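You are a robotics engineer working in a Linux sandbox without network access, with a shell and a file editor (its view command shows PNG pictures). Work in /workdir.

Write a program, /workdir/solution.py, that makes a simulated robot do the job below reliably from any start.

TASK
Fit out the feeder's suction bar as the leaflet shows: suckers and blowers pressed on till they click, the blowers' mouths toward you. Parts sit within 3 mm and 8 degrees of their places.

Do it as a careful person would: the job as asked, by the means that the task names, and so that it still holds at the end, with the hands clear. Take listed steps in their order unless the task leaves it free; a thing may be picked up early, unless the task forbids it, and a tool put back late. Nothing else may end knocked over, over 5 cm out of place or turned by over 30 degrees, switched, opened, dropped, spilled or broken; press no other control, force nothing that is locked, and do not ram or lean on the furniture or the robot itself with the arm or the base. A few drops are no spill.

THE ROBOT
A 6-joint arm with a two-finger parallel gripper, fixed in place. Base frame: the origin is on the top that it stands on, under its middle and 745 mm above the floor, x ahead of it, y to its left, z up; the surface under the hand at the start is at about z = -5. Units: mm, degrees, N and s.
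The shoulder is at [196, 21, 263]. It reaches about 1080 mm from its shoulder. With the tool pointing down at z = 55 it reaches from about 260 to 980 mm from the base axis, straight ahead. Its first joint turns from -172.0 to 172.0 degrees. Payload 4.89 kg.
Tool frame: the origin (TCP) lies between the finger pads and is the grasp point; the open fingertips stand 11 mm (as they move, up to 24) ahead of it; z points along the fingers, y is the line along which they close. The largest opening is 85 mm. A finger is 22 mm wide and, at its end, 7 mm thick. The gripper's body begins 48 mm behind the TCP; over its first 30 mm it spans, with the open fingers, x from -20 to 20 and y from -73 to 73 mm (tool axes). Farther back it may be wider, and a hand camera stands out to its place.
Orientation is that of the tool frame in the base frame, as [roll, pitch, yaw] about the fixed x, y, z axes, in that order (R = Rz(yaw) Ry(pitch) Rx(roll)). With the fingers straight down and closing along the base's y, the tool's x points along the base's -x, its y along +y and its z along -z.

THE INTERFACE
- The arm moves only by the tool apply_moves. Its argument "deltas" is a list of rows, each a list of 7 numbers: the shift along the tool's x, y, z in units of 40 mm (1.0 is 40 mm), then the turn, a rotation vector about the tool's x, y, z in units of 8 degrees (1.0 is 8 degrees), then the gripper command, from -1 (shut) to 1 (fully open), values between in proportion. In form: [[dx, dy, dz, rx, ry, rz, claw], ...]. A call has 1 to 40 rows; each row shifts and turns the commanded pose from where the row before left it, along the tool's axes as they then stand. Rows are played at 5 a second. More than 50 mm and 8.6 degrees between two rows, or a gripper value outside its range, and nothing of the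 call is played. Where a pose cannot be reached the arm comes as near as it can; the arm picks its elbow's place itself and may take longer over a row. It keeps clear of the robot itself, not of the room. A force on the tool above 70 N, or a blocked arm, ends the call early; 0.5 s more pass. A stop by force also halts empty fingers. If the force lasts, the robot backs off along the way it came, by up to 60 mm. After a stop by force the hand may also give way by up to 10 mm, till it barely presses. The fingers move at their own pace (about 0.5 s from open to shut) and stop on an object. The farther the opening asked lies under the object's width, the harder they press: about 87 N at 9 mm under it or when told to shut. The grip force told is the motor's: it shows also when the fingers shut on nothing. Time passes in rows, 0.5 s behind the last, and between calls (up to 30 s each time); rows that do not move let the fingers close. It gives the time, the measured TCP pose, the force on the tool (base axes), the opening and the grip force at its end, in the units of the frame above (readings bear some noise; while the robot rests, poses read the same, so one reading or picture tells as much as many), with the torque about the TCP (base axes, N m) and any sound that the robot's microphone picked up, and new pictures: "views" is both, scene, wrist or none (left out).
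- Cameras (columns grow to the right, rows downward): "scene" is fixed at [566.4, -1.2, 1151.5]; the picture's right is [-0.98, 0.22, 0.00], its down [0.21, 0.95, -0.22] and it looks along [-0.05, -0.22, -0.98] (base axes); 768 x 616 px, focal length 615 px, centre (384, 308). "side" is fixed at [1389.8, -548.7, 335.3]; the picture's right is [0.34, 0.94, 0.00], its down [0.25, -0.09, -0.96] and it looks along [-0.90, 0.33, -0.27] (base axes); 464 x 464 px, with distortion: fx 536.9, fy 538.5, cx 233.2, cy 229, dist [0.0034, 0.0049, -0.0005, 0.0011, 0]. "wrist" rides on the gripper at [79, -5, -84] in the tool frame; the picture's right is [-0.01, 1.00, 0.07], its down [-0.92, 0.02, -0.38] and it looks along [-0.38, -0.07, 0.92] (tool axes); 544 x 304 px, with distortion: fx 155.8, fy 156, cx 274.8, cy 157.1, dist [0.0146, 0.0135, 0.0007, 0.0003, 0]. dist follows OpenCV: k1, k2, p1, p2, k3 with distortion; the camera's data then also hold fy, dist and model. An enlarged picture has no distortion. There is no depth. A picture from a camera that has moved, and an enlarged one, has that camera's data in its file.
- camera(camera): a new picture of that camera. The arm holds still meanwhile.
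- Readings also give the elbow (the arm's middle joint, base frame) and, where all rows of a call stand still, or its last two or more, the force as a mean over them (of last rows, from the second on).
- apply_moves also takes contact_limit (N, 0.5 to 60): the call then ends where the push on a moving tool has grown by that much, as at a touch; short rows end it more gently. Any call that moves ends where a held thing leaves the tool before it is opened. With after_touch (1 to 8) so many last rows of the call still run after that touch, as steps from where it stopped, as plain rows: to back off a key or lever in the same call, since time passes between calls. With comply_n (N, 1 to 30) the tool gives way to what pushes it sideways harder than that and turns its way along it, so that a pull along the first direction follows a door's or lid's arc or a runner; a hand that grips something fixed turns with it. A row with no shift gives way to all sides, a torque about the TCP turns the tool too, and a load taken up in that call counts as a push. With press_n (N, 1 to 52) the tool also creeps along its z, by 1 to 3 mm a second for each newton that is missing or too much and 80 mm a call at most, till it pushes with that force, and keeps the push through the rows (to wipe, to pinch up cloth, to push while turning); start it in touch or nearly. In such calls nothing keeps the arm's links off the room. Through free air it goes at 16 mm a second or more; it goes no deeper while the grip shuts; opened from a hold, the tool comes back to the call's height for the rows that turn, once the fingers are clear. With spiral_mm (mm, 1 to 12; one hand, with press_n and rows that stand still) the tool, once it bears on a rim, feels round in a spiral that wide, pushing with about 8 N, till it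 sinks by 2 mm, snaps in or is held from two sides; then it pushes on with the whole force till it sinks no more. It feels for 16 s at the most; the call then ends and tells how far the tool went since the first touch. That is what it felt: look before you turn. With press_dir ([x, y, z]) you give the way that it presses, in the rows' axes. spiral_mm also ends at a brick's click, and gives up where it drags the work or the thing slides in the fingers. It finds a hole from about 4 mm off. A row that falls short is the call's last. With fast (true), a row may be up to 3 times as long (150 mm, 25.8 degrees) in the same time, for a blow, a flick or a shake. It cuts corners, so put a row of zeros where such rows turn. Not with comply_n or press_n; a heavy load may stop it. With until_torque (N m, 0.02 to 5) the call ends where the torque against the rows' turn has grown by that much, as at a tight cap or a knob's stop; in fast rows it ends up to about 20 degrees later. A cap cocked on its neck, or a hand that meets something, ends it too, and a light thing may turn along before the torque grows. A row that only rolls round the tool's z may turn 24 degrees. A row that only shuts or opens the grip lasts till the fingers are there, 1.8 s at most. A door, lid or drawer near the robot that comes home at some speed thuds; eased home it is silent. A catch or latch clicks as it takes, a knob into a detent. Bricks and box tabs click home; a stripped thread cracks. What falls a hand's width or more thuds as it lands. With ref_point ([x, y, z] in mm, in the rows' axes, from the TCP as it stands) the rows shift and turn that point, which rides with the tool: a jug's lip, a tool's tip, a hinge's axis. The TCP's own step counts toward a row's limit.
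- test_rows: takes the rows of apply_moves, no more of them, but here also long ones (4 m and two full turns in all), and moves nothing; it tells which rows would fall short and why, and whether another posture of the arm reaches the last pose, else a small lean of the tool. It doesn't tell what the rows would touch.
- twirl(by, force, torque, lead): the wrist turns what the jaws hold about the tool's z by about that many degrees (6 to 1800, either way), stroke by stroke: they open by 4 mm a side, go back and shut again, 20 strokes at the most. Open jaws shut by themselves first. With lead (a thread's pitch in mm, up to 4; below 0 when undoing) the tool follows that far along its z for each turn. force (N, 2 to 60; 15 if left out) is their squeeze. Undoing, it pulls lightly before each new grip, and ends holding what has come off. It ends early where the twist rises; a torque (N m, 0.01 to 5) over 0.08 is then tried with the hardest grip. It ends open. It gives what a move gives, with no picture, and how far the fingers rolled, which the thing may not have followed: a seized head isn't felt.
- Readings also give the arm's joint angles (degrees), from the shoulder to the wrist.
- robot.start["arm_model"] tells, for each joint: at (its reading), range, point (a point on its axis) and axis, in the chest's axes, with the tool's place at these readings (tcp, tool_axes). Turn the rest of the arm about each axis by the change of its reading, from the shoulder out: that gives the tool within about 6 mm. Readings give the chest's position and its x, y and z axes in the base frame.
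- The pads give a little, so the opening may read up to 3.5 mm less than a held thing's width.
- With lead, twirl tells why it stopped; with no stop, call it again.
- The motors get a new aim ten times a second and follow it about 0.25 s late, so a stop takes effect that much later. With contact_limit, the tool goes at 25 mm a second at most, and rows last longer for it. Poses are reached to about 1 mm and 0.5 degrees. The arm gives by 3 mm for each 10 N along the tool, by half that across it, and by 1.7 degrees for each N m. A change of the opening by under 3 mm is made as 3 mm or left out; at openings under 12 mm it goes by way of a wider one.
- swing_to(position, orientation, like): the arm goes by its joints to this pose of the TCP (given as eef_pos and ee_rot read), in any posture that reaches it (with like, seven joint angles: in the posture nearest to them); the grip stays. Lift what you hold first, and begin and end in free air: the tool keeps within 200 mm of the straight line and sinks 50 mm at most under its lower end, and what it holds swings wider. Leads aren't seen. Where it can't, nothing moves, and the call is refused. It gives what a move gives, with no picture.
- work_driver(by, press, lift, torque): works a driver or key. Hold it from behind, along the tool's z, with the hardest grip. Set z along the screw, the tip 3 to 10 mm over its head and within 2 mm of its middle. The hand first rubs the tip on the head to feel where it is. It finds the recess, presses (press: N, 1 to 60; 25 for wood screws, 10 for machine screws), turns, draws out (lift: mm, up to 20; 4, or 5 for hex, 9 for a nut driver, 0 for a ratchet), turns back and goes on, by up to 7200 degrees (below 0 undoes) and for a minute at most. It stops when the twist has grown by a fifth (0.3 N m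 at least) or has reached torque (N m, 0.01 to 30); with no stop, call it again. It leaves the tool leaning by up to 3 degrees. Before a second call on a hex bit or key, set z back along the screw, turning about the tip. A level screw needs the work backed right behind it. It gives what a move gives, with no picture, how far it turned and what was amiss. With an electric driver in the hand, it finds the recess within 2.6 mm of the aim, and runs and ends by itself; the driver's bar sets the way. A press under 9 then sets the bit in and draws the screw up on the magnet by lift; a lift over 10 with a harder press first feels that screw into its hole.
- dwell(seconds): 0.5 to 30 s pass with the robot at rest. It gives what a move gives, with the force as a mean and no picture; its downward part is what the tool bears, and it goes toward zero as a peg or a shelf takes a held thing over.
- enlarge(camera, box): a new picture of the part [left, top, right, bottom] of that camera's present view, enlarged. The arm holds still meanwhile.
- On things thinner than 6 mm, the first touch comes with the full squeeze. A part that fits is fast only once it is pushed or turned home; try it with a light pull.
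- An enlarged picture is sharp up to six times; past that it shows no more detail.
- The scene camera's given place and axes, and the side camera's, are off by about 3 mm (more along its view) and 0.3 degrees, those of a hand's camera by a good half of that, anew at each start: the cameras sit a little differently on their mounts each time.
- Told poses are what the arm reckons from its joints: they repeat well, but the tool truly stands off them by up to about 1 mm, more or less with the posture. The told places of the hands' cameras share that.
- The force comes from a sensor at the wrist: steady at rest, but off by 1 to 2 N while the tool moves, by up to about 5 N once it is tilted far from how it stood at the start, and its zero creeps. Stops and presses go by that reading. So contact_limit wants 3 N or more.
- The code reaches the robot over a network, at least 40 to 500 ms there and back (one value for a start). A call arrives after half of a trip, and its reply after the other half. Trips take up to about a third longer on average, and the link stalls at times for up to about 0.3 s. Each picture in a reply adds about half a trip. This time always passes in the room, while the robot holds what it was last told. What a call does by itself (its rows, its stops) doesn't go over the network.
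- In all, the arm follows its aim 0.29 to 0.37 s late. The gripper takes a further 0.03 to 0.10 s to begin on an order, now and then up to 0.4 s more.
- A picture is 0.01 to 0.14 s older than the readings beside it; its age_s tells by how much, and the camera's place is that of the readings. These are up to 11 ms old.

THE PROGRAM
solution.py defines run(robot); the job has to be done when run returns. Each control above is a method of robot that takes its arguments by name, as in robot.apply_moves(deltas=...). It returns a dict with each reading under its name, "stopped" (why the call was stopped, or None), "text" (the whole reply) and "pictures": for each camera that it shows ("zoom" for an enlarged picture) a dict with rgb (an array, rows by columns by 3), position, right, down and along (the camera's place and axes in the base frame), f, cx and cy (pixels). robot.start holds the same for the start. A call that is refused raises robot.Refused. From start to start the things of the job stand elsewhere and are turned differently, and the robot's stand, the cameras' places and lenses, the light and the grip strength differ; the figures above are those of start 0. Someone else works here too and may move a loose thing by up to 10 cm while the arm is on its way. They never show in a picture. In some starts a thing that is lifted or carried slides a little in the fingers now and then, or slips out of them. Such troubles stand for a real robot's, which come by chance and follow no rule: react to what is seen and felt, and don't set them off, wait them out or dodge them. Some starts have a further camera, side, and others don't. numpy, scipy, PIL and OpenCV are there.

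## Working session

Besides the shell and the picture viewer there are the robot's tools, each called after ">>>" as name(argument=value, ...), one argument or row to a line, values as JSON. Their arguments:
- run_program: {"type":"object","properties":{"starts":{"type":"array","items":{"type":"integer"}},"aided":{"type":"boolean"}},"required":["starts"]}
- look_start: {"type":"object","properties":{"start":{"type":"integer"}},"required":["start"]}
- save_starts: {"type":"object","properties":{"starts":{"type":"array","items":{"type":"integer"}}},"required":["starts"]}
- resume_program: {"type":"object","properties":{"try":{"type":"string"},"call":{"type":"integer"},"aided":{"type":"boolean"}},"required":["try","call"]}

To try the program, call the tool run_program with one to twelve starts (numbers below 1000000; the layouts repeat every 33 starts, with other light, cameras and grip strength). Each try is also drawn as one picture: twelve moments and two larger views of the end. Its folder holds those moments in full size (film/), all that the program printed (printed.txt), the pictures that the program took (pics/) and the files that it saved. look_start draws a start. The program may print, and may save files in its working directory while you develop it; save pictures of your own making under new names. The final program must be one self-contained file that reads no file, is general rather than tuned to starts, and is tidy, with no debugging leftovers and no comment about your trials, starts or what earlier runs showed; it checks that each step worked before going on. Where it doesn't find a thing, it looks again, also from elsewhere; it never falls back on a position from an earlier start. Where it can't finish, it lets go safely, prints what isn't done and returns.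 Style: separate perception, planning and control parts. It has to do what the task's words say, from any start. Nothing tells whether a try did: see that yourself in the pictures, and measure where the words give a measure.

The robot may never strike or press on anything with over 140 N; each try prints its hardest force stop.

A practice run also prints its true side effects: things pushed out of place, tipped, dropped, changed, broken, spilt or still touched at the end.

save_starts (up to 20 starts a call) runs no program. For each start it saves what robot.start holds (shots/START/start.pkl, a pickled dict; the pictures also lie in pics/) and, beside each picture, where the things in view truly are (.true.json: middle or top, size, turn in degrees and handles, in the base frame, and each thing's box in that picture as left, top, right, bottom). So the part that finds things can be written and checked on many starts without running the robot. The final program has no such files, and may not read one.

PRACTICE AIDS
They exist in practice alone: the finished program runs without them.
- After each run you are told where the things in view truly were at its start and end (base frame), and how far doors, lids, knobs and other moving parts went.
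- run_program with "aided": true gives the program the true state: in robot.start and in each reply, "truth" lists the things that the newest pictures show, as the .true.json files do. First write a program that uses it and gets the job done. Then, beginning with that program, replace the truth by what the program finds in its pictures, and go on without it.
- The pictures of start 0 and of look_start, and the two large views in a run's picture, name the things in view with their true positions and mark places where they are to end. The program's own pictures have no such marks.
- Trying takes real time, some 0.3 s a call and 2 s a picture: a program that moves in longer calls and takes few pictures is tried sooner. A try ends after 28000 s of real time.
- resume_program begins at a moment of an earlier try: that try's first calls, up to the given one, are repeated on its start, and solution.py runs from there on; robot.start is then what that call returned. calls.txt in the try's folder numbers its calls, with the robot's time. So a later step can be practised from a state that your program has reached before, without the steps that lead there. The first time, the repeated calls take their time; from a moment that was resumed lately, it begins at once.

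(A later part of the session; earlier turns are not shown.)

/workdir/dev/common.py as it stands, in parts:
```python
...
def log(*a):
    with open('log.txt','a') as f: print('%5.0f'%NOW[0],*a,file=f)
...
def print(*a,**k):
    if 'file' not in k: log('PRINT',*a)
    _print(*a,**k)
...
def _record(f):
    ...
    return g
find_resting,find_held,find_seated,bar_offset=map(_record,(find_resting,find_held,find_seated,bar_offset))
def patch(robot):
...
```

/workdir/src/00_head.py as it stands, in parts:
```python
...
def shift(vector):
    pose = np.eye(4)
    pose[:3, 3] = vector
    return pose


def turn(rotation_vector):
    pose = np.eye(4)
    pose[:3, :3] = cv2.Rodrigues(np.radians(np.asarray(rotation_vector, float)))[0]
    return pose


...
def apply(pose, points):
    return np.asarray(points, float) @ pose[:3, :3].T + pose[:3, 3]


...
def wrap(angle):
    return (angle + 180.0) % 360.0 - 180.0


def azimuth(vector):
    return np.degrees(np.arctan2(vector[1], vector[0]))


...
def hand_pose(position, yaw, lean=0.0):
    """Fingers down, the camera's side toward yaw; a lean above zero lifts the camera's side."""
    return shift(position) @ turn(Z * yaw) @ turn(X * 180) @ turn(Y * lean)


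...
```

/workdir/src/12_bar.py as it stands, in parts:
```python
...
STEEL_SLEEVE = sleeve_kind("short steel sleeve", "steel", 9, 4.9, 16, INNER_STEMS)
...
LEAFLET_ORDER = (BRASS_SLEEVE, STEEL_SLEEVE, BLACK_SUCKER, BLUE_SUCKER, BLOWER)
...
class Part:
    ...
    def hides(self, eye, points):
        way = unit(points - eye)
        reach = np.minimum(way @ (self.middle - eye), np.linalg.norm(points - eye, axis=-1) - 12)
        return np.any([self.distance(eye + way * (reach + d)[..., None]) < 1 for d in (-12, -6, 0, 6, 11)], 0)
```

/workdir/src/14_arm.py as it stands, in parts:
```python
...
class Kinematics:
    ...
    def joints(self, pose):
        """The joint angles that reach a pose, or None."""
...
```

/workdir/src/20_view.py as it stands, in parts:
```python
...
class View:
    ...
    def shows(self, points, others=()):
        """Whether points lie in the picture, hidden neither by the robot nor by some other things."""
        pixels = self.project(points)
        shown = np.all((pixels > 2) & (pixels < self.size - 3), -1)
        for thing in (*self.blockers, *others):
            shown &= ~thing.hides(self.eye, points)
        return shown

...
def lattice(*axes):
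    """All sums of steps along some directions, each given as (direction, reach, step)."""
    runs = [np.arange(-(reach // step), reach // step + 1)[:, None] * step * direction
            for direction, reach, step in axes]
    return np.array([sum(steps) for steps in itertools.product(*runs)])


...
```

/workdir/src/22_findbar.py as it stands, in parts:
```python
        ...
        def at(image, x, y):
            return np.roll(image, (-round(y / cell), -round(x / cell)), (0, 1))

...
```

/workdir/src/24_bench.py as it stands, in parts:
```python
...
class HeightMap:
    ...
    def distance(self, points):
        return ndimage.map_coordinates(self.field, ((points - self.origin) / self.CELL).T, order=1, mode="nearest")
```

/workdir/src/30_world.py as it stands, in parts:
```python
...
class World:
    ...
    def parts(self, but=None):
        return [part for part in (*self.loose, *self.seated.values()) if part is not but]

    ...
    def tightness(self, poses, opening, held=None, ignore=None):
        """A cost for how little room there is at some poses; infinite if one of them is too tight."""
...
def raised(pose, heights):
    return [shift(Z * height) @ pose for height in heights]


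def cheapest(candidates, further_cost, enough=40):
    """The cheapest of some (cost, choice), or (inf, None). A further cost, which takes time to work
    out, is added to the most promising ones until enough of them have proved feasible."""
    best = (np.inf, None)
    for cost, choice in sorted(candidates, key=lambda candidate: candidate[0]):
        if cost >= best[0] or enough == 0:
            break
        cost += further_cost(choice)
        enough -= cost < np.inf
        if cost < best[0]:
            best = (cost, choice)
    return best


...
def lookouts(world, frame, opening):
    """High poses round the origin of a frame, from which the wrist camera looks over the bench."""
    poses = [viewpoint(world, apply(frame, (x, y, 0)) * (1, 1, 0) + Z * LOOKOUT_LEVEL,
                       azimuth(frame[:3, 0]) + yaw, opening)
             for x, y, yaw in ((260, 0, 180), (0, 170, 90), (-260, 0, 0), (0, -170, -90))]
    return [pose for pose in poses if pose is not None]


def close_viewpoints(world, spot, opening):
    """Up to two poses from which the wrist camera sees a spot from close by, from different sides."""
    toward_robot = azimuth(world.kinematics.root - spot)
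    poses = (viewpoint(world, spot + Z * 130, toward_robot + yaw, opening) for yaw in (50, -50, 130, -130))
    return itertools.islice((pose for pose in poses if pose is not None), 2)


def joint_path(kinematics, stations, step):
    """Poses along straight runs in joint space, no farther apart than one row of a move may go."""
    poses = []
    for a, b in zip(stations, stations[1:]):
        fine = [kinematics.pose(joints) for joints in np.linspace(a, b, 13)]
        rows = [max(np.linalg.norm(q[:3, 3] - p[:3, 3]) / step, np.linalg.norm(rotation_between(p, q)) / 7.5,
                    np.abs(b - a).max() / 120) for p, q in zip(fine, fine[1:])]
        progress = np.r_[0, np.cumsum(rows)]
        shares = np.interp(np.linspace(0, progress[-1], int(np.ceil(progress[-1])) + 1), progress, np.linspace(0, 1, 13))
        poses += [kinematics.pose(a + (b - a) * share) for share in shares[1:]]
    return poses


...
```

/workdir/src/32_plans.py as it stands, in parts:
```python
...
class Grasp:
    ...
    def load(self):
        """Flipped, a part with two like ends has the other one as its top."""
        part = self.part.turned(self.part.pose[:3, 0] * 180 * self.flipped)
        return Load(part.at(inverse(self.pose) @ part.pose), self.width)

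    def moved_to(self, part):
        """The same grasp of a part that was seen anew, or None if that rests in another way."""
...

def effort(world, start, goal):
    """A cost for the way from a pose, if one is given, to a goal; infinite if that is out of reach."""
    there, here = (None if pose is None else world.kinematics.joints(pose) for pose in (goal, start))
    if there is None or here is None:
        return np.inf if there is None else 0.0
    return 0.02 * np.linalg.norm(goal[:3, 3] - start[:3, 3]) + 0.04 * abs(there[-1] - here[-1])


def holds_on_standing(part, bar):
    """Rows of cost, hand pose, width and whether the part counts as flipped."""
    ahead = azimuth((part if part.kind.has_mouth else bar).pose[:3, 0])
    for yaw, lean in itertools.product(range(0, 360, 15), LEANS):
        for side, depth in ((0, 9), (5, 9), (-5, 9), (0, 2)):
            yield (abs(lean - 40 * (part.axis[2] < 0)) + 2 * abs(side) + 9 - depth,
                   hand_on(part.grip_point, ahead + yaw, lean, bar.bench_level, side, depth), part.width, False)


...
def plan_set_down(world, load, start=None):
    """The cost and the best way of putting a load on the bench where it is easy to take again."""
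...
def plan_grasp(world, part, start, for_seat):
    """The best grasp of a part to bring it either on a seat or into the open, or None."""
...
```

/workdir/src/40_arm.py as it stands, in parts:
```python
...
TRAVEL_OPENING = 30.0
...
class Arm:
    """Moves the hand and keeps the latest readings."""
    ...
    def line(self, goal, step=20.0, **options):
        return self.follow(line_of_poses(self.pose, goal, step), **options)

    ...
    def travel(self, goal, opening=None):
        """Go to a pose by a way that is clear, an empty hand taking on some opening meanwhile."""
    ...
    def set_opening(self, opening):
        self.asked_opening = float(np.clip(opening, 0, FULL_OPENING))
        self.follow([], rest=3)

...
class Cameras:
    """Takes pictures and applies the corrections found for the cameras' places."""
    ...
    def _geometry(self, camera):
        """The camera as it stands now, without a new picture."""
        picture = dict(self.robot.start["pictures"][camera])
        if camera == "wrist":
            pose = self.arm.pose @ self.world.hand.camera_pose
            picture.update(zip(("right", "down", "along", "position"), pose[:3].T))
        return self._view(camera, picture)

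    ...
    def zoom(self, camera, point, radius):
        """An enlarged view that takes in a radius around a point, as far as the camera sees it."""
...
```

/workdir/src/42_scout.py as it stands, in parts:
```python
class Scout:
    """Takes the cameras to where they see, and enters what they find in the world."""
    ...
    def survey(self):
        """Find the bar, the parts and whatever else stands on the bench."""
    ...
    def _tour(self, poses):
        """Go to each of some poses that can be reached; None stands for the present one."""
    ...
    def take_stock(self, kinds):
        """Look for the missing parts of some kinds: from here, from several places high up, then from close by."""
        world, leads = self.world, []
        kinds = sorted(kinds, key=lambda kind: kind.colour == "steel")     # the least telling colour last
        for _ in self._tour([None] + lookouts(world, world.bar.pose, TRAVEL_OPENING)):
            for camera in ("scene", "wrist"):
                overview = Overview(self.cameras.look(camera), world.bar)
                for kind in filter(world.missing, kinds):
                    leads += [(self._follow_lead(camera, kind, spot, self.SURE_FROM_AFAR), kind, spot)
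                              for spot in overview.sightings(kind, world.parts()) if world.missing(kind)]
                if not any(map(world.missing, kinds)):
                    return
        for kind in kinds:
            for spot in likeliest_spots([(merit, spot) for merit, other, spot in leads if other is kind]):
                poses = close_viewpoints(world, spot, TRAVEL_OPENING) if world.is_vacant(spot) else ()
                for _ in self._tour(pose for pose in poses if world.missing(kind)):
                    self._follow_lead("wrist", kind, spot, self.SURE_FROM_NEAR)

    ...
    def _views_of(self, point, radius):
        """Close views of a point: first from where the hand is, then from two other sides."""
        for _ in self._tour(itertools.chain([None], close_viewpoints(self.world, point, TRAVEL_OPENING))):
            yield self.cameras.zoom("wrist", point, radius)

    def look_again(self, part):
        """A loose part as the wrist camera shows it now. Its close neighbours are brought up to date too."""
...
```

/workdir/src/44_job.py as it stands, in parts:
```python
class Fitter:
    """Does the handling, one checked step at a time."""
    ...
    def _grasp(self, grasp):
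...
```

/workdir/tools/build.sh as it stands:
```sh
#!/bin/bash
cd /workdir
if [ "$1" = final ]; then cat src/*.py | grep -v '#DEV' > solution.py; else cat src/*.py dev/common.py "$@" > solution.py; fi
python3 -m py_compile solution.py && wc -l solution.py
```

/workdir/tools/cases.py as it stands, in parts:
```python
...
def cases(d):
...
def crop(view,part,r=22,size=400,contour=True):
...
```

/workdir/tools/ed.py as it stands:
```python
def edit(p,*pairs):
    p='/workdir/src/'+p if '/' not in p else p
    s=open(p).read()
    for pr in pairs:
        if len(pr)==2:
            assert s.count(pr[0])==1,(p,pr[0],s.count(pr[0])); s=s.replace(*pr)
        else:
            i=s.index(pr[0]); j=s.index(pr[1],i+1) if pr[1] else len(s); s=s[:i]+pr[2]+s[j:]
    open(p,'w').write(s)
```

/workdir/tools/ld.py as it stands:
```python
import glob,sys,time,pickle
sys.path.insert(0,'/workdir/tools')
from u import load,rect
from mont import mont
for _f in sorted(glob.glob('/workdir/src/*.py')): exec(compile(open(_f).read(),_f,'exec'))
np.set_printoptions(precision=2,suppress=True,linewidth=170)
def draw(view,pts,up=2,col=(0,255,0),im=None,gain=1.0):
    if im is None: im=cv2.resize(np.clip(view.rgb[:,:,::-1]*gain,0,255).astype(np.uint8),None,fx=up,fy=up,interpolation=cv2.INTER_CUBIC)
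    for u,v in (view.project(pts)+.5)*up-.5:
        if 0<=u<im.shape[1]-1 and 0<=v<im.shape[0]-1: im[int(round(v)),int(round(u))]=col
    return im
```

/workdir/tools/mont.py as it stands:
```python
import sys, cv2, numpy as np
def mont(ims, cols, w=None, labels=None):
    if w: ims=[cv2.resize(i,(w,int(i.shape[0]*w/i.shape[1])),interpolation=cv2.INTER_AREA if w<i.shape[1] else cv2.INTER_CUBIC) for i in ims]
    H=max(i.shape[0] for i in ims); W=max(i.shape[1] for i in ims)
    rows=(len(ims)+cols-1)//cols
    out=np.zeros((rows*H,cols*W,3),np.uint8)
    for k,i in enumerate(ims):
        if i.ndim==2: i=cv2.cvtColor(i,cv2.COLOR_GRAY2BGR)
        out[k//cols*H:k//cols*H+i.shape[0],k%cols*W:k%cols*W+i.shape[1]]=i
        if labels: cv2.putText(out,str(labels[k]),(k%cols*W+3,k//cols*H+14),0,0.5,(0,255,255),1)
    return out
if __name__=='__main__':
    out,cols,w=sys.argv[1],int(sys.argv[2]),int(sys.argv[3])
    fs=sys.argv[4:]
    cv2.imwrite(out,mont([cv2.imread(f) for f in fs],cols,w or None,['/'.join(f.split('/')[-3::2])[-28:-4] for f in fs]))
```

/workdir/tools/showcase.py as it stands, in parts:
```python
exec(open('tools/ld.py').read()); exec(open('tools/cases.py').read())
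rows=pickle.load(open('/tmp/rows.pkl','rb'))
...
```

>>> run_program(
  starts=[1,2,3,4,6,7],
  aided=true,
)

```text
start 1: the program ran to its end; ended at 868 s after 566 calls; force stops 0; side effects: none; picture: runs/013_start1/film.png
truly, at the start (base frame, mm): long brass sleeve middle [589.0, -95.0, 5.0], turned -53.0 degrees; short steel sleeve middle [341.0, 175.0, 0.0], turned -106.0 degrees; long brass sleeve middle [414.0, -93.0, 5.0], turned 117.0 degrees; short steel sleeve middle [423.0, 121.0, 0.0], turned 38.0 degrees; big black sucker middle [-11.0, 399.0, 3.0], turned -109.0 degrees; small blue sucker middle [260.0, -16.0, 3.0], turned -54.0 degrees; red blower middle [497.0, -242.0, 1.0], turned 133.0 degrees; big black sucker middle [137.0, 280.0, 3.0], turned -18.0 degrees; small blue sucker middle [442.0, 159.0, 3.0], turned 64.0 degrees; red blower middle [342.0, -78.0, 1.0], turned 139.0 degrees; leaflet middle [433.0, 377.0, 115.0], turned -30.0 degrees; drier bottle middle [168.0, 626.0, 103.0], turned -65.0 degrees
truly, at the end (base frame, mm): long brass sleeve middle [422.0, -5.0, 51.0], turned -53.0 degrees; short steel sleeve middle [347.0, 61.0, 46.0], turned -135.0 degrees; long brass sleeve middle [235.0, 160.0, 51.0], turned -152.0 degrees; short steel sleeve middle [310.0, 94.0, 46.0], turned 7.0 degrees; big black sucker middle [235.0, 159.0, 75.0], turned -168.0 degrees; small blue sucker middle [347.0, 61.0, 65.0], turned -25.0 degrees; red blower middle [497.0, -242.0, 1.0], turned 133.0 degrees; big black sucker middle [422.0, -4.0, 75.0], turned -92.0 degrees; small blue sucker middle [497.0, 176.0, 6.0], turned 54.0 degrees; red blower middle [342.0, -78.0, 1.0], turned 139.0 degrees; drier bottle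 middle [168.0, 626.0, 103.0], turned -65.0 degrees
small blue sucker: it is not where it was seen
small blue sucker: none is in sight and within reach
small blue sucker: none is in sight and within reach
small blue sucker: none is in sight and within reach
small blue sucker: none is in sight and within reach
small blue sucker: none is in sight and within reach
small blue sucker: none is in sight and within reach
small blue sucker: none is in sight and within reach
stopping: gave up on the small blue suckers
not done: a small blue sucker is not put on; a red blower is not put on; a red blower is not put on

start 2: the program ran to its end; ended at 560 s after 384 calls; force stops 0; side effects: none; picture: runs/013_start2/film.png
truly, at the start (base frame, mm): long brass sleeve middle [446.0, -590.0, 9.0], turned 73.0 degrees; short steel sleeve middle [109.0, -411.0, 4.0], turned 69.0 degrees; long brass sleeve middle [593.0, -514.0, 9.0], turned 150.0 degrees; short steel sleeve middle [108.0, -546.0, 4.0], turned 30.0 degrees; big black sucker middle [217.0, -624.0, 7.0], turned 54.0 degrees; small blue sucker middle [322.0, -479.0, 7.0], turned -66.0 degrees; red blower middle [282.0, -358.0, 5.0], turned 56.0 degrees; big black sucker middle [497.0, -689.0, 7.0], turned -61.0 degrees; small blue sucker middle [169.0, -564.0, 7.0], turned -153.0 degrees; red blower middle [294.0, -276.0, 5.0], turned -102.0 degrees; leaflet middle [117.0, -794.0, 134.0], turned 149.0 degrees; drilled block middle [-80.0, -403.0, 5.0], turned 170.0 degrees
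truly, at the end (base frame, mm): long brass sleeve middle [365.0, -588.0, 53.0], turned 42.0 degrees; short steel sleeve middle [249.0, -502.0, 48.0], turned 84.0 degrees; long brass sleeve middle [171.0, -445.0, 53.0], turned 74.0 degrees; short steel sleeve middle [288.0, -531.0, 48.0], turned 45.0 degrees; big black sucker middle [366.0, -588.0, 76.0], turned 70.0 degrees; small blue sucker middle [288.0, -531.0, 67.0], turned -96.0 degrees; red blower middle [215.0, -468.0, 50.0], turned 143.0 degrees; big black sucker middle [172.0, -445.0, 76.0], turned -89.0 degrees; small blue sucker middle [249.0, -502.0, 67.0], turned -138.0 degrees; red blower middle [332.0, -553.0, 50.0], turned 144.0 degrees; leather ink dabber middle [472.0, -420.0, 46.0], turned 96.0 degrees; leaflet middle [117.0, -794.0, 134.0], turned 149.0 degrees; drilled block middle [-80.0, -403.0, 5.0], turned 170.0 degrees
the suction bar is fitted out

start 3: the program ran to its end; ended at 757 s after 652 calls; force stops 0; side effects: none; picture: runs/013_start3/film.png
truly, at the start (base frame, mm): long brass sleeve middle [568.0, 163.0, 10.0], turned 106.0 degrees; short steel sleeve middle [569.0, 115.0, 5.0], turned 121.0 degrees; long brass sleeve middle [477.0, 127.0, 10.0], turned 64.0 degrees; short steel sleeve middle [714.0, 19.0, 5.0], turned -13.0 degrees; big black sucker middle [479.0, -174.0, 8.0], turned 177.0 degrees; small blue sucker middle [433.0, -106.0, 8.0], turned 99.0 degrees; red blower middle [748.0, 114.0, 6.0], turned -69.0 degrees; big black sucker middle [672.0, -104.0, 8.0], turned -16.0 degrees; small blue sucker middle [517.0, 42.0, 8.0], turned -102.0 degrees; red blower middle [304.0, 169.0, 6.0], turned 3.0 degrees; leaflet middle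 [575.0, -286.0, 127.0], turned -170.0 degrees; drilled block middle [302.0, -111.0, 6.0], turned 41.0 degrees
truly, at the end (base frame, mm): long brass sleeve middle [660.0, 43.0, 55.0], turned 91.0 degrees; short steel sleeve middle [603.0, 271.0, 6.0], turned 53.0 degrees; long brass sleeve middle [422.0, -15.0, 55.0], turned 31.0 degrees; short steel sleeve middle [564.0, 20.0, 50.0], turned -14.0 degrees; big black sucker middle [479.0, -174.0, 8.0], turned 177.0 degrees; small blue sucker middle [433.0, -106.0, 8.0], turned 99.0 degrees; red blower middle [748.0, 114.0, 6.0], turned -69.0 degrees; big black sucker middle [672.0, -104.0, 8.0], turned -16.0 degrees; small blue sucker middle [517.0, 42.0, 8.0], turned -102.0 degrees; red blower middle [304.0, 169.0, 6.0], turned 3.0 degrees; leaflet middle [575.0, -286.0, 127.0], turned -170.0 degrees; drilled block middle [302.0, -111.0, 6.0], turned 41.0 degrees; feeder spares pack middle [182.0, -404.0, 27.0], turned 148.0 degrees
short steel sleeve: stopped in row 5: the held thing left the tool; the commanded pose is now the measured one
a short steel sleeve slipped out of the fingers
short steel sleeve: it is not where it was seen
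short steel sleeve: none is in sight and within reach
short steel sleeve: none is in sight and within reach
short steel sleeve: none is in sight and within reach
short steel sleeve: none is in sight and within reach
short steel sleeve: none is in sight and within reach
short steel sleeve: none is in sight and within reach
short steel sleeve: none is in sight and within reach
stopping: gave up on the short steel sleeves
not done: a short steel sleeve is not put on; a big black sucker is not put on; a big black sucker is not put on; a small blue sucker is not put on; a small blue sucker is not put on; a red blower is not put on; a red blower is not put on

start 4: the program ran to its end; ended at 624 s after 365 calls; force stops 0; side effects: none; picture: runs/013_start4/film.png
truly, at the start (base frame, mm): 
truly, at the end (base frame, mm): 
big black sucker: it is not where it was seen
red blower: it has shifted in the fingers
the suction bar is fitted out

start 6: the program ran to its end; ended at 804 s after 416 calls; force stops 0; side effects: none; picture: runs/013_start6/film.png
truly, at the start (base frame, mm): long brass sleeve middle [771.0, 435.0, 10.0], turned 74.0 degrees; short steel sleeve middle [331.0, -198.0, 5.0], turned 32.0 degrees; long brass sleeve middle [338.0, 51.0, 10.0], turned -106.0 degrees; short steel sleeve middle [232.0, 148.0, 5.0], turned -114.0 degrees; big black sucker middle [557.0, 1.0, 8.0], turned 49.0 degrees; small blue sucker middle [802.0, 179.0, 8.0], turned -70.0 degrees; red blower middle [413.0, -219.0, 6.0], turned 58.0 degrees; big black sucker middle [501.0, 247.0, 8.0], turned 180.0 degrees; small blue sucker middle [941.0, 233.0, 8.0], turned 36.0 degrees; red blower middle [475.0,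 -182.0, 6.0], turned -111.0 degrees; steel pile corner middle [526.0, 467.0, 132.0], turned 81.0 degrees
truly, at the end (base frame, mm): long brass sleeve middle [657.0, 218.0, 55.0], turned 89.0 degrees; short steel sleeve middle [583.0, 154.0, 50.0], turned 91.0 degrees; long brass sleeve middle [473.0, 57.0, 55.0], turned -105.0 degrees; short steel sleeve middle [547.0, 121.0, 50.0], turned -130.0 degrees; big black sucker middle [473.0, 57.0, 79.0], turned 49.0 degrees; small blue sucker middle [584.0, 153.0, 69.0], turned -69.0 degrees; red blower middle [505.0, 95.0, 53.0], turned -140.0 degrees; big black sucker middle [657.0, 218.0, 79.0], turned -180.0 degrees; small blue sucker middle [547.0, 121.0, 69.0], turned -8.0 degrees; red blower middle [615.0, 191.0, 52.0], turned -136.0 degrees; drilled block middle [431.0, -106.0, 17.0], turned -166.0 degrees; leaflet middle [862.0, -64.0, 138.0], turned -140.0 degrees; steel pile corner middle [526.0, 467.0, 132.0], turned 81.0 degrees
the suction bar is fitted out

start 7: the program ran to its end; ended at 412 s after 281 calls; force stops 0; side effects: none; picture: runs/013_start7/film.png
truly, at the start (base frame, mm): long brass sleeve middle [537.0, -517.0, 9.0], turned -167.0 degrees; short steel sleeve middle [590.0, -456.0, 5.0], turned 2.0 degrees; long brass sleeve middle [452.0, -575.0, 9.0], turned -16.0 degrees; short steel sleeve middle [252.0, -171.0, 5.0], turned 69.0 degrees; big black sucker middle [351.0, -154.0, 7.0], turned -104.0 degrees; small blue sucker middle [343.0, -250.0, 7.0], turned 99.0 degrees; red blower middle [347.0, -444.0, 6.0], turned 38.0 degrees; big black sucker middle [169.0, -41.0, 7.0], turned -59.0 degrees; small blue sucker middle [547.0, -403.0,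 7.0], turned 74.0 degrees; red blower middle [497.0, -351.0, 6.0], turned 171.0 degrees; leaflet middle [731.0, -315.0, 121.0], turned -56.0 degrees
truly, at the end (base frame, mm): long brass sleeve middle [433.0, -492.0, 52.0], turned -151.0 degrees; short steel sleeve middle [386.0, -410.0, 48.0], turned -13.0 degrees; long brass sleeve middle [315.0, -288.0, 52.0], turned -46.0 degrees; short steel sleeve middle [362.0, -370.0, 48.0], turned 70.0 degrees; big black sucker middle [315.0, -288.0, 75.0], turned -120.0 degrees; small blue sucker middle [362.0, -370.0, 66.0], turned 132.0 degrees; red blower middle [347.0, -444.0, 6.0], turned 38.0 degrees; big black sucker middle [433.0, -491.0, 75.0], turned -74.0 degrees; small blue sucker middle [386.0, -410.0, 66.0], turned 58.0 degrees; red blower middle [346.0, -334.0, 54.0], turned 53.0 degrees; leaflet middle [731.0, -315.0, 121.0], turned -56.0 degrees
big black sucker: it is not where it was seen
red blower: the fingers met something over its seat
red blower: the fingers met something over its seat
red blower: the fingers met something over its seat
red blower: the fingers met something over its seat
red blower: the fingers met something over its seat
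red blower: the fingers met something over its seat
red blower: the fingers met something over its seat
stopping: gave up on the red blowers
not done: a red blower is not turned; a red blower is not put on
```

```bash
cd /workdir && grep -B14 -A16 -m1 "PRINT" runs/013_start1/log.txt | cut -c1-140; echo; grep -B3 -A22 -m1 "PRINT" runs/013_start3/log.txt | cut -c1-140; echo;  grep -B22 -A1 -m1 "PRINT red" runs/013_start7/log.txt | cut -c1-150; ls runs/013_*/dump*
```

```text
  324    depth 7.7 side [ 0.4 -0.1] F [-0.1  0.1  6.8] grip 27.3 24
  324    depth 7.7 side [ 0.4 -0.1] F [-0.1  0.1  6.8] grip 27.3 24
  328       fit046 blue sup 0.98 (True, 0)
  328    seated: height 1.2 angle -0.0 ERR [ 0.2 -0.6 -0.3] tilt 0/0
  328 press yaw -120 lean 6
  340    !! ['heard: snap'] stopped in row 5: the force on the tool changed by as much as was asked; the commanded pos
  340    pressed [0. 0. 0.] touch at -0.5, end -0.5 side [ 0.5 -0.2]
  340    felt height 0.8
  343       fit047 blue sup 0.93 (True, 0)
  343    seated: height 0.4 angle -0.0 ERR [-0.3 -0.5 -0.1] tilt 0/0
  343 fetch blue [441.2 157.6   2.9] tilt 0 yaw -105 lean -10 w 28
  347       fit048 blue sup 0.00 (False, 0)
  349       fit049 blue sup 0.00 (False, 0)
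  353       fit050 blue sup 0.00 (False, 0)
  353 PRINT small blue sucker: it is not where it was seen
  353       fit051 blue sup 0.00 (True, 0)
  353    lead scene blue [630. 365.] merit 0.00 ERR [136.4 189.7  -3.1] tilt 0/37
  353       fit052 blue sup 0.00 (True, 0)
  353    lead scene blue [632. 365.] merit 0.00 ERR [135.  187.4  -3.1] tilt 0/37
  353       fit053 blue sup 0.00 (True, 0)
  353    lead scene blue [630. 363.] merit 0.00 ERR [136.4 189.6  -3.1] tilt 0/37
  353       fit054 blue sup 0.00 (True, 0)
  353    lead scene blue [630. 367.] merit 0.00 ERR [136.4 189.5  -3.1] tilt 0/37
  353       fit055 blue sup 0.28 (True, 0)
  353    lead wrist blue [498. 177.] merit 0.28 ERR [-0.3 -0.  -3.1] tilt 0/37
  361       fit056 blue sup 0.32 (True, 0)
  361    lead scene blue [500. 175.] merit 0.32 ERR [ 3.7 -0.4 -3.1] tilt 0/37
  361       fit057 blue sup 0.00 (True, 0)
  361    lead scene blue [630. 367.] merit 0.00 ERR [136.3 189.5  -3.1] tilt 0/37
  361       fit058 blue sup 0.00 (True, 0)
  361    lead scene blue [630. 363.] merit 0.00 ERR [136.4 189.6  -3.1] tilt 0/37

  171    grip 17.2 of 17.6, 26 N [ 0.3 -0.1  0.2]
  172 deliver 25 yaw 165 lean 0 descent 49.5
  174    !! ['heard: thud'] stopped in row 5: the held thing left the tool; the commanded pose is now the measured one
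  174 PRINT short steel sleeve: stopped in row 5: the held thing left the tool; the commanded pose is now the measured one
  174 PRINT a short steel sleeve slipped out of the fingers
  174       fit026 steel sup 0.13 (True, 0)
  181       fit027 steel sup 0.14 (True, 0)
  185       fit028 steel sup 0.12 (True, 0)
  185       fit029 steel sup 0.20 (True, 90)
  185    lead scene steel [603. 272.] merit 0.20 ERR [ 3.1  5.2 -0. ] tilt 90/90
  185       fit030 steel sup 0.00 (True, 0)
  185    lead scene steel [ 777. -276.] merit 0.00 ERR [ 211.7 -301.7  -45. ] tilt 0/0
  185       fit031 steel sup 0.00 (True, 0)
  185    lead scene steel [ 757. -162.] merit 0.00 ERR [ 183.4 -192.1  -45. ] tilt 0/0
  185       fit032 steel sup 0.00 (True, 0)
  185    lead scene steel [117. 118.] merit 0.00 ERR [-449.4   90.7  -45. ] tilt 0/0
  185       fit033 steel sup 0.25 (True, 0)
  185    lead wrist steel [603. 270.] merit 0.25 ERR [-0.8 -1.8 -1. ] tilt 0/90
  185       fit034 steel sup 0.00 (True, 0)
  185    lead wrist steel [ 453. -202.] merit 0.00 ERR [-109.4 -214.4  -45. ] tilt 0/0
  185       fit035 steel sup 0.00 (True, 0)
  185    lead wrist steel [ 509. -192.] merit 0.00 ERR [ -56.9 -204.6  -45. ] tilt 0/0
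  185       fit036 steel sup 0.00 (True, 0)
  185    lead wrist steel [ 695. -158.] merit 0.00 ERR [ 133.4 -166.2  -45. ] tilt 0/0
  193       fit037 steel sup 0.38 (True, 0)
  193    lead scene steel [603. 272.] merit 0.38 ERR [ 2.8  2.1 -1. ] tilt 0/90

  331    spiral
  333    !! ['heard: snap'] stopped in row 3: it sank and bears again, or is held from two sides; the commanded pose i
  333    depth 7.9 side [-0.   0.2] F [-1.   1.2  5.2] grip 25.5 29
  337       fit055 blue sup 0.97 (True, 0)
  337    seated: height 0.8 angle -0.0 ERR [0.2 0.5 0.5] tilt 0/0
  337 fetch red [ 489.5 -355.8    4.8] tilt 90 yaw 140 lean 30 w 31
  341       fit056 red sup 0.53 (True, 90)
  341    hover [ 488.4 -356.2    4.8] moved [-1.  -0.4  0. ] merit 0.53 ERR [-0.  -0.1 -0.3] tilt 90/90 yaw -11/171.0
  350    grip 30.0 of 30.9, 28 N [-0.8  1.1  1.8]
  351 deliver -75 yaw 105 lean -60 descent 30.1
  357       held kept [ 0.5 -0.4  0.3] ang 0.0 sup 0.68 squash 1.00
  357       held slid [ 0.1 -0.4  0.1] ang 5.7 sup 0.61 squash 1.00
  357       fit057 red sup 0.68 (True, 0)
  357    load ERR [ 0.   0.7 -0.4] tilt 0/1 yaw -39/52.0
  357    aim: bar [-0.   0.2  0. ] hand [-0.4 -0.2 -0.5] [-1.4  0.  -0.8]
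  363    depth 0.2 side [0.5 0. ] F [-0.8 -1.5 -0.2] grip 30.0 28
  363    spiral
  366    !! [] stopped in row 3: it sank and bears again, or is held from two sides; the commanded pose i
  366    depth 8.7 side [0.5 0.6] F [-1.  -0.2  4.9] grip 30.0 29
  370       fit058 red sup 0.66 (True, 2)
  370    seated: height 4.8 angle -57.8 ERR [-6.2 -3.4 -0.8] tilt 2/1 yaw -92/53.0
  370 twist -58 yaw 148 lean 0
  379 PRINT red blower: the fingers met something over its seat
  379 twist -58 yaw 148 lean 0
runs/013_start1/dump1.pkl
runs/013_start1/dump2.pkl
runs/013_start1/dump3.pkl
```

```bash
cd /workdir && grep "lead.*\[60[0-9]. 2[67]\|hover \[60" runs/013_start3/log.txt | head -12 | cut -c1-120; grep -B1 "lead wrist.*\[60[0-9]. 2[67]" runs/013_start3/log.txt | grep -o "fit[0-9]*" | head -8 | tr '\n' ' '; grep -B1 "lead wrist.*\[\(49\|50\)" runs/013_start1/log.txt | grep -o "fit[0-9]*" | head -8| tr '\n' ' '; python3 tools/mont.py /tmp/m.png 3 544 runs/013_start1/fit055.jpg runs/013_start1/fit056.jpg runs/013_start3/fit029.jpg runs/013_start3/fit033.jpg runs/013_start3/fit038.jpg runs/013_start3/fit039.jpg runs/013_start3/fit040.jpg runs/013_start7/fit057.jpg runs/013_start7/fit058.jpg
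```

```text
  185    lead scene steel [603. 272.] merit 0.20 ERR [ 3.1  5.2 -0. ] tilt 90/90
  185    lead wrist steel [603. 270.] merit 0.25 ERR [-0.8 -1.8 -1. ] tilt 0/90
  193    lead scene steel [603. 272.] merit 0.38 ERR [ 2.8  2.1 -1. ] tilt 0/90
  205    lead scene steel [603. 272.] merit 0.39 ERR [ 2.7  2.1 -1. ] tilt 0/90
  212    lead scene steel [603. 272.] merit 0.42 ERR [ 2.7  2.1 -1. ] tilt 0/90
  223    lead wrist steel [603. 270.] merit 0.39 ERR [ 0.2 -2.4 -0. ] tilt 90/90
  232    lead scene steel [603. 272.] merit 0.41 ERR [ 2.7  2.2 -1. ] tilt 0/90
  244    lead scene steel [603. 272.] merit 0.34 ERR [ 2.8  2.2 -1. ] tilt 0/90
  251    lead scene steel [605. 272.] merit 0.30 ERR [ 1.1 -1.3 -0. ] tilt 90/90
  251    lead wrist steel [601. 270.] merit 0.28 ERR [-0.7 -2.4 -0. ] tilt 90/90
  258    lead scene steel [605. 272.] merit 0.38 ERR [ 2.7  2.1 -1. ] tilt 0/90
  258    lead wrist steel [603. 272.] merit 0.27 ERR [-1.5 -2.9 -1. ] tilt 0/90
fit033 fit061 fit085 fit093 fit097 fit098 fit133 fit141 fit055 fit060 fit064 fit076 fit077 fit088 fit099 fit100 
```

View /tmp/m.png

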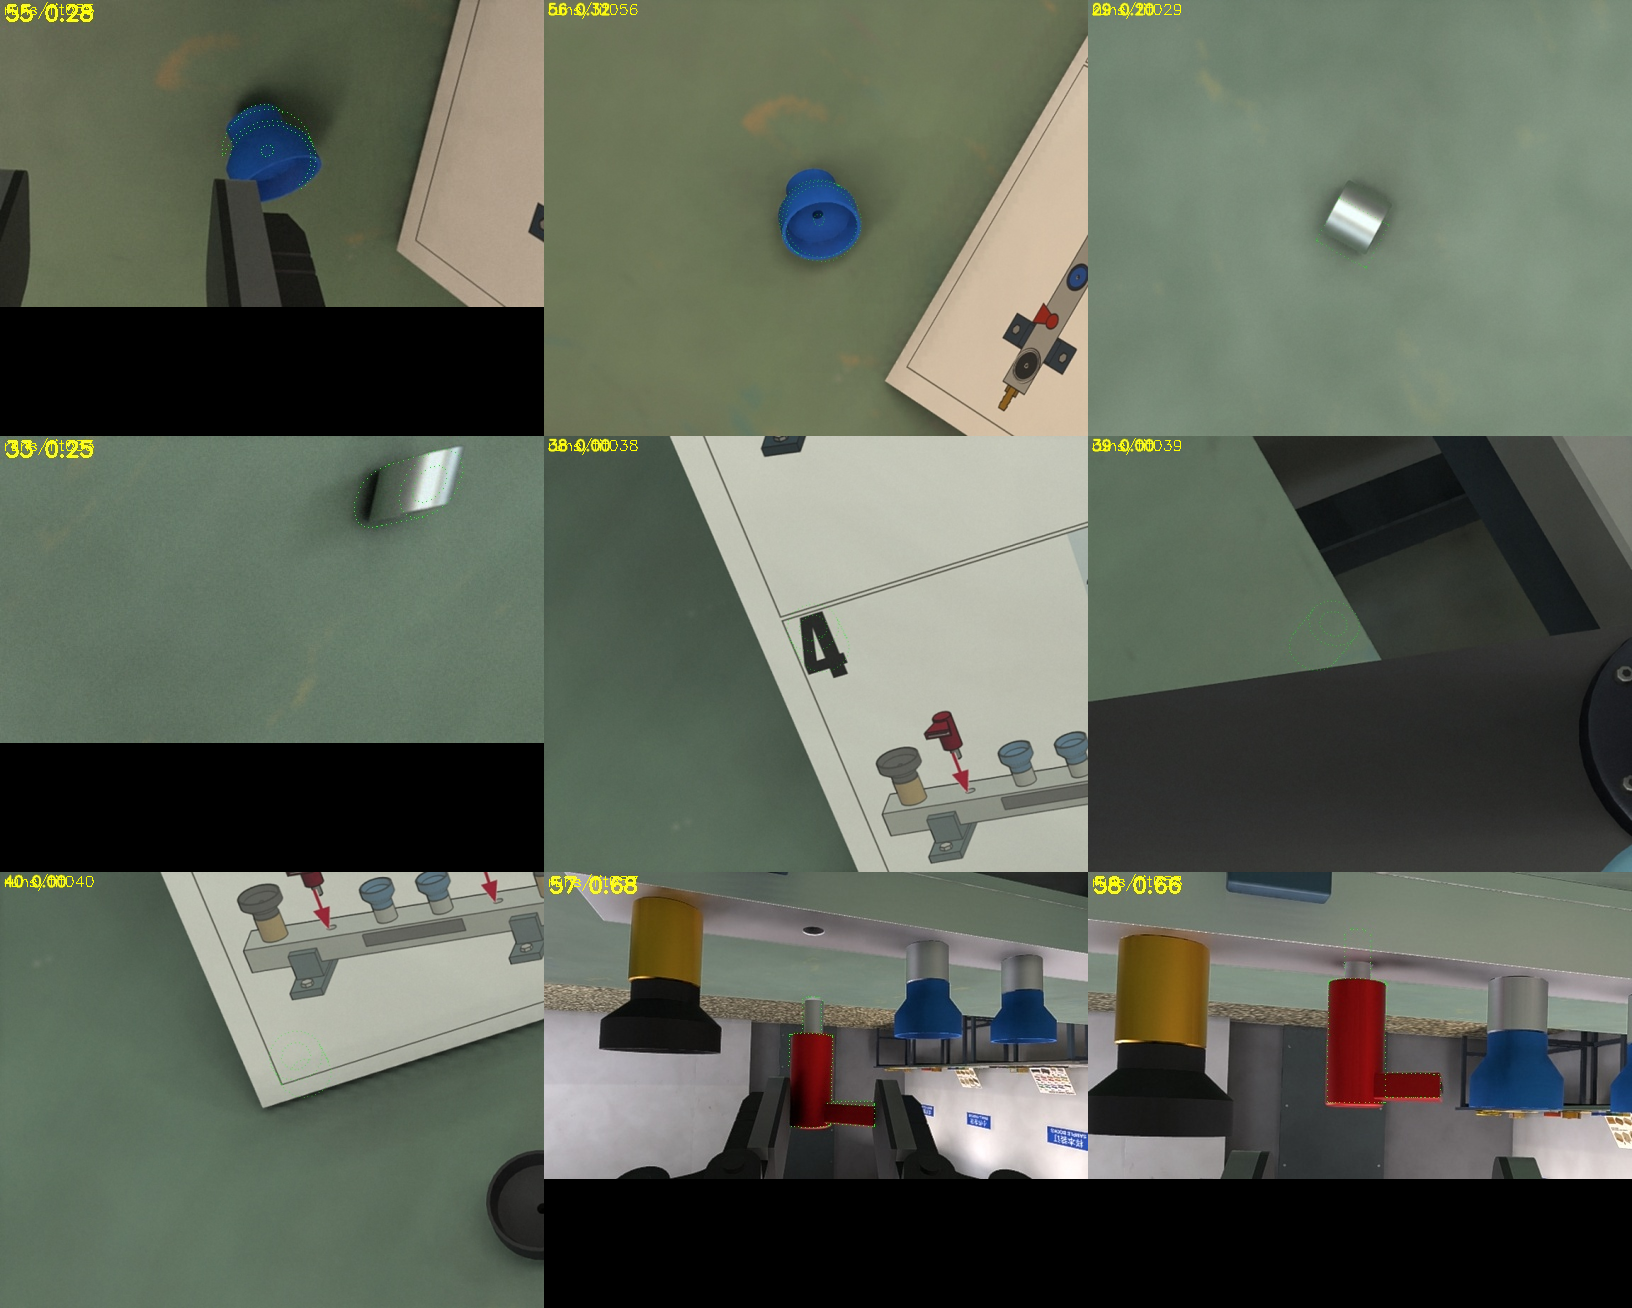

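```bash
cd /workdir && cat > /tmp/a6.py <<'E'
exec(open('tools/ld.py').read()); exec(open('tools/cases.py').read())
ims=[];seen=[];keep=[]
for name,n,view,a,T in cases('runs/013_start3'):
    if name=='find_resting' and a[0] is STEEL_SLEEVE and np.linalg.norm(a[1][:2]-(603,271))<10:
        if any(np.linalg.norm(view.eye-e)<5 for e in seen): continue
        seen.append(view.eye)
        t=[t for t in T if t['name']==a[0].name and t['tilt']>45]
        p,m=find_resting(view,*a)
        im=crop(view,p,22,300); cv2.putText(im,'%d %.2f t%.0f y%.0f'%(n,m,p.tilt,azimuth(p.axis)),(3,15),0,.55,(0,255,255),1); ims.append(im)
print(t)
while len(ims)%5: ims.append(0*ims[0])
cv2.imwrite('/tmp/m.png',np.vstack([np.hstack(ims[i:i+5]) for i in range(0,len(ims),5)]))
E
export OMP_NUM_THREADS=1 OPENBLAS_NUM_THREADS=1; python3 /tmp/a6.py
```

```text
[{'name': 'short steel sleeve', 'centre': [603.0, 271.0, 6.0], 'size': [18.0, 18.0, 16.0], 'yaw': 53.0, 'tilt': 90, 'foot_top_z': [-4.0, 16.0]}]
```

View /tmp/m.png

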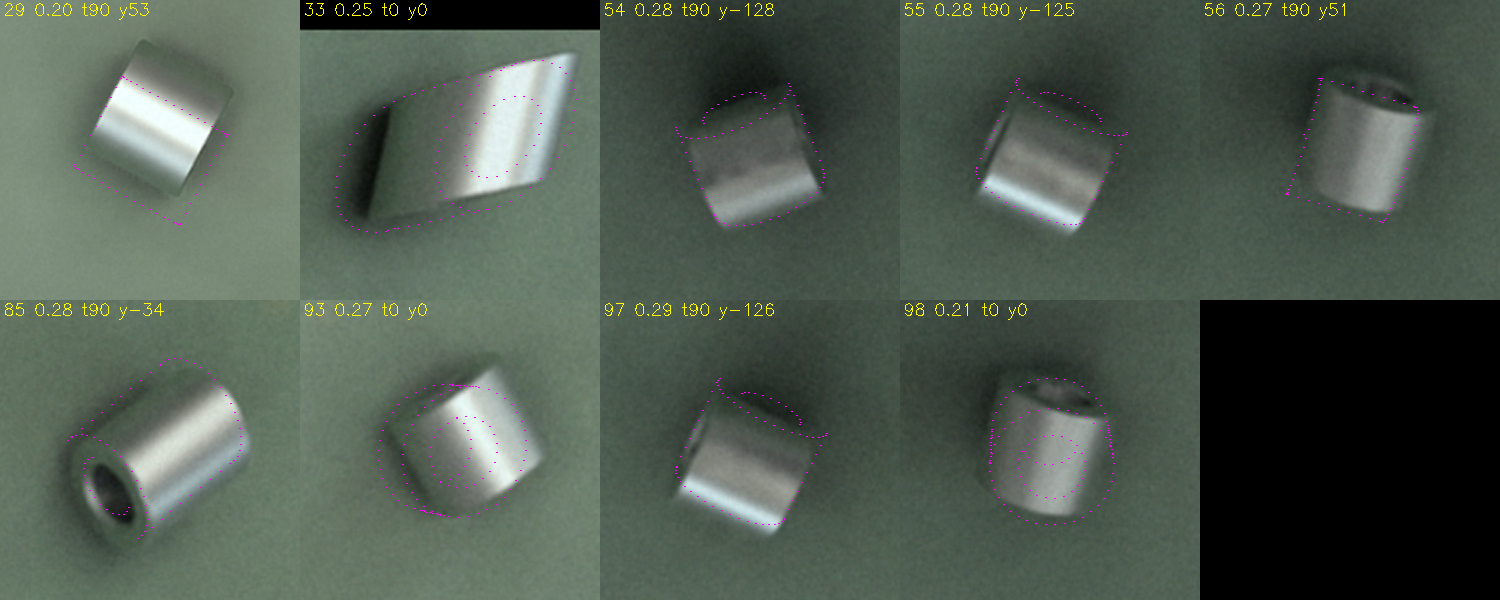

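```bash
cd /workdir && python3 - <<'E'
exec(open('/workdir/tools/ed.py').read())
edit('30_world.py',
('def close_viewpoints','def joint_path','''def close_viewpoints(world, spot, opening, start):
    """Up to two poses from which the wrist camera has a slanting, open view of a spot, from different sides."""
    things = [thing for thing in world.parts() + world.bar.boxes if 8 < thing.distance(spot) < 120]
    around = spot + lattice((X, 10, 10), (Y, 10, 10))

    def further_cost(pose):
        eye = apply(pose, world.hand.eye)
        hidden = np.mean(np.any([thing.hides(eye, around) for thing in things], 0))
        return 150 * hidden + world.tightness(raised(pose, (0, 60, 140)), opening)

    candidates = [(abs(lean + 20) + 0.2 * distance, yaw, hand_pose(spot, yaw, lean) @ shift((20, 0, -distance)))
                  for yaw in range(0, 360, 30) for lean in (-20, 0, 20) for distance in (115, 160)]
    for _ in range(2):
        pose = cheapest([(cost + effort(world, start, pose), pose) for cost, _, pose in candidates], further_cost)[1]
        if pose is not None:
            yield pose
            candidates = [c for c in candidates if abs(wrap(c[1] - azimuth(pose[:3, 1]) - 90)) > 70]


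'''),
('''def cheapest(''','''def effort(world, start, goal):
    """A cost for the way from a pose, if one is given, to a goal; infinite if that is out of reach."""
    there, here = (None if pose is None else world.kinematics.joints(pose) for pose in (goal, start))
    if there is None or here is None:
        return np.inf if there is None else 0.0
    return 0.02 * np.linalg.norm(goal[:3, 3] - start[:3, 3]) + 0.04 * abs(there[-1] - here[-1])


def cheapest('''))
edit('32_plans.py',('def effort','def holds_on_standing',''))
edit('42_scout.py',('close_viewpoints(world, spot, TRAVEL_OPENING)','close_viewpoints(world, spot, TRAVEL_OPENING, self.arm.pose)'),
('close_viewpoints(self.world, point, TRAVEL_OPENING))):','close_viewpoints(self.world, point, TRAVEL_OPENING, self.arm.pose))):'))
E
cat > dev/drops.py <<'E'
def _none(view,*a): return None
_none.__name__='dropped'
_rec=_record(_none)
def run(robot):
    arm = Arm(robot); cams=Cameras(robot, arm); scout = Scout(arm, cams); scout.survey(); fitter=Fitter(arm,scout); world=arm.world
    rng=np.random.default_rng(int(abs(arm.position[0])))
    todo=list(world.loose); KN={k.name:k for k in LEAFLET_ORDER}
    todo=[p for p in todo if not p.kind.has_mouth]+[p for p in todo if p.kind.has_mouth][:1]
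    for part in todo:
        try:
            part=min(world.loose,key=lambda p:np.linalg.norm(p.middle-part.middle))
            g=plan_grasp(world,part,arm.pose,False)
            if g is None: continue
            arm.travel(g.hover,g.opening); g=g.moved_to(scout.look_again(part)); fitter._grasp(g)
            pl=plan_set_down(world,arm.load,arm.pose)[1]
            arm.travel(shift(Z*90)@pl.pose)
            goal=arm.pose@turn(Y*rng.uniform(20,75))
            if world.tightness([goal],50)<np.inf: arm.line(goal)
            p=arm.load.part.at(pl.pose@arm.load.part.pose)
            arm.set_opening(arm.load.width+8); arm.load=None; world.loose.append(p)
        except Setback as e: log('setback',e); arm.set_opening(50); arm.load=None
    TT={}
    for _ in scout._tour(lookouts(world, world.bar.pose, TRAVEL_OPENING)[::2]):
        for cam in ('scene','wrist'):
            for t in robot.camera(camera=cam).get('truth') or []:
                if t['name'] in KN and (t['tilt']>5):
                    TT[t['name'],tuple(np.round(np.array(t['centre'])/8))]=t
                    spot=np.array(t['centre'])+(3,-2,0)
                    if cams._geometry(cam).shows(spot[None])[0]: _rec(cams.zoom(cam,spot,48),KN[t['name']],spot,world.bar,[])
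    for t in TT.values():
        log(t)
        spot=np.array(t['centre'])+(3,-2,0)
        if spot[2]>-30:
          for _ in scout._tour(close_viewpoints(world,spot,TRAVEL_OPENING,arm.pose)):
            _rec(cams.zoom('wrist',spot,48),KN[t['name']],spot,world.bar,[])
E
tools/build.sh dev/drops.py
```

```text
2199 solution.py
```

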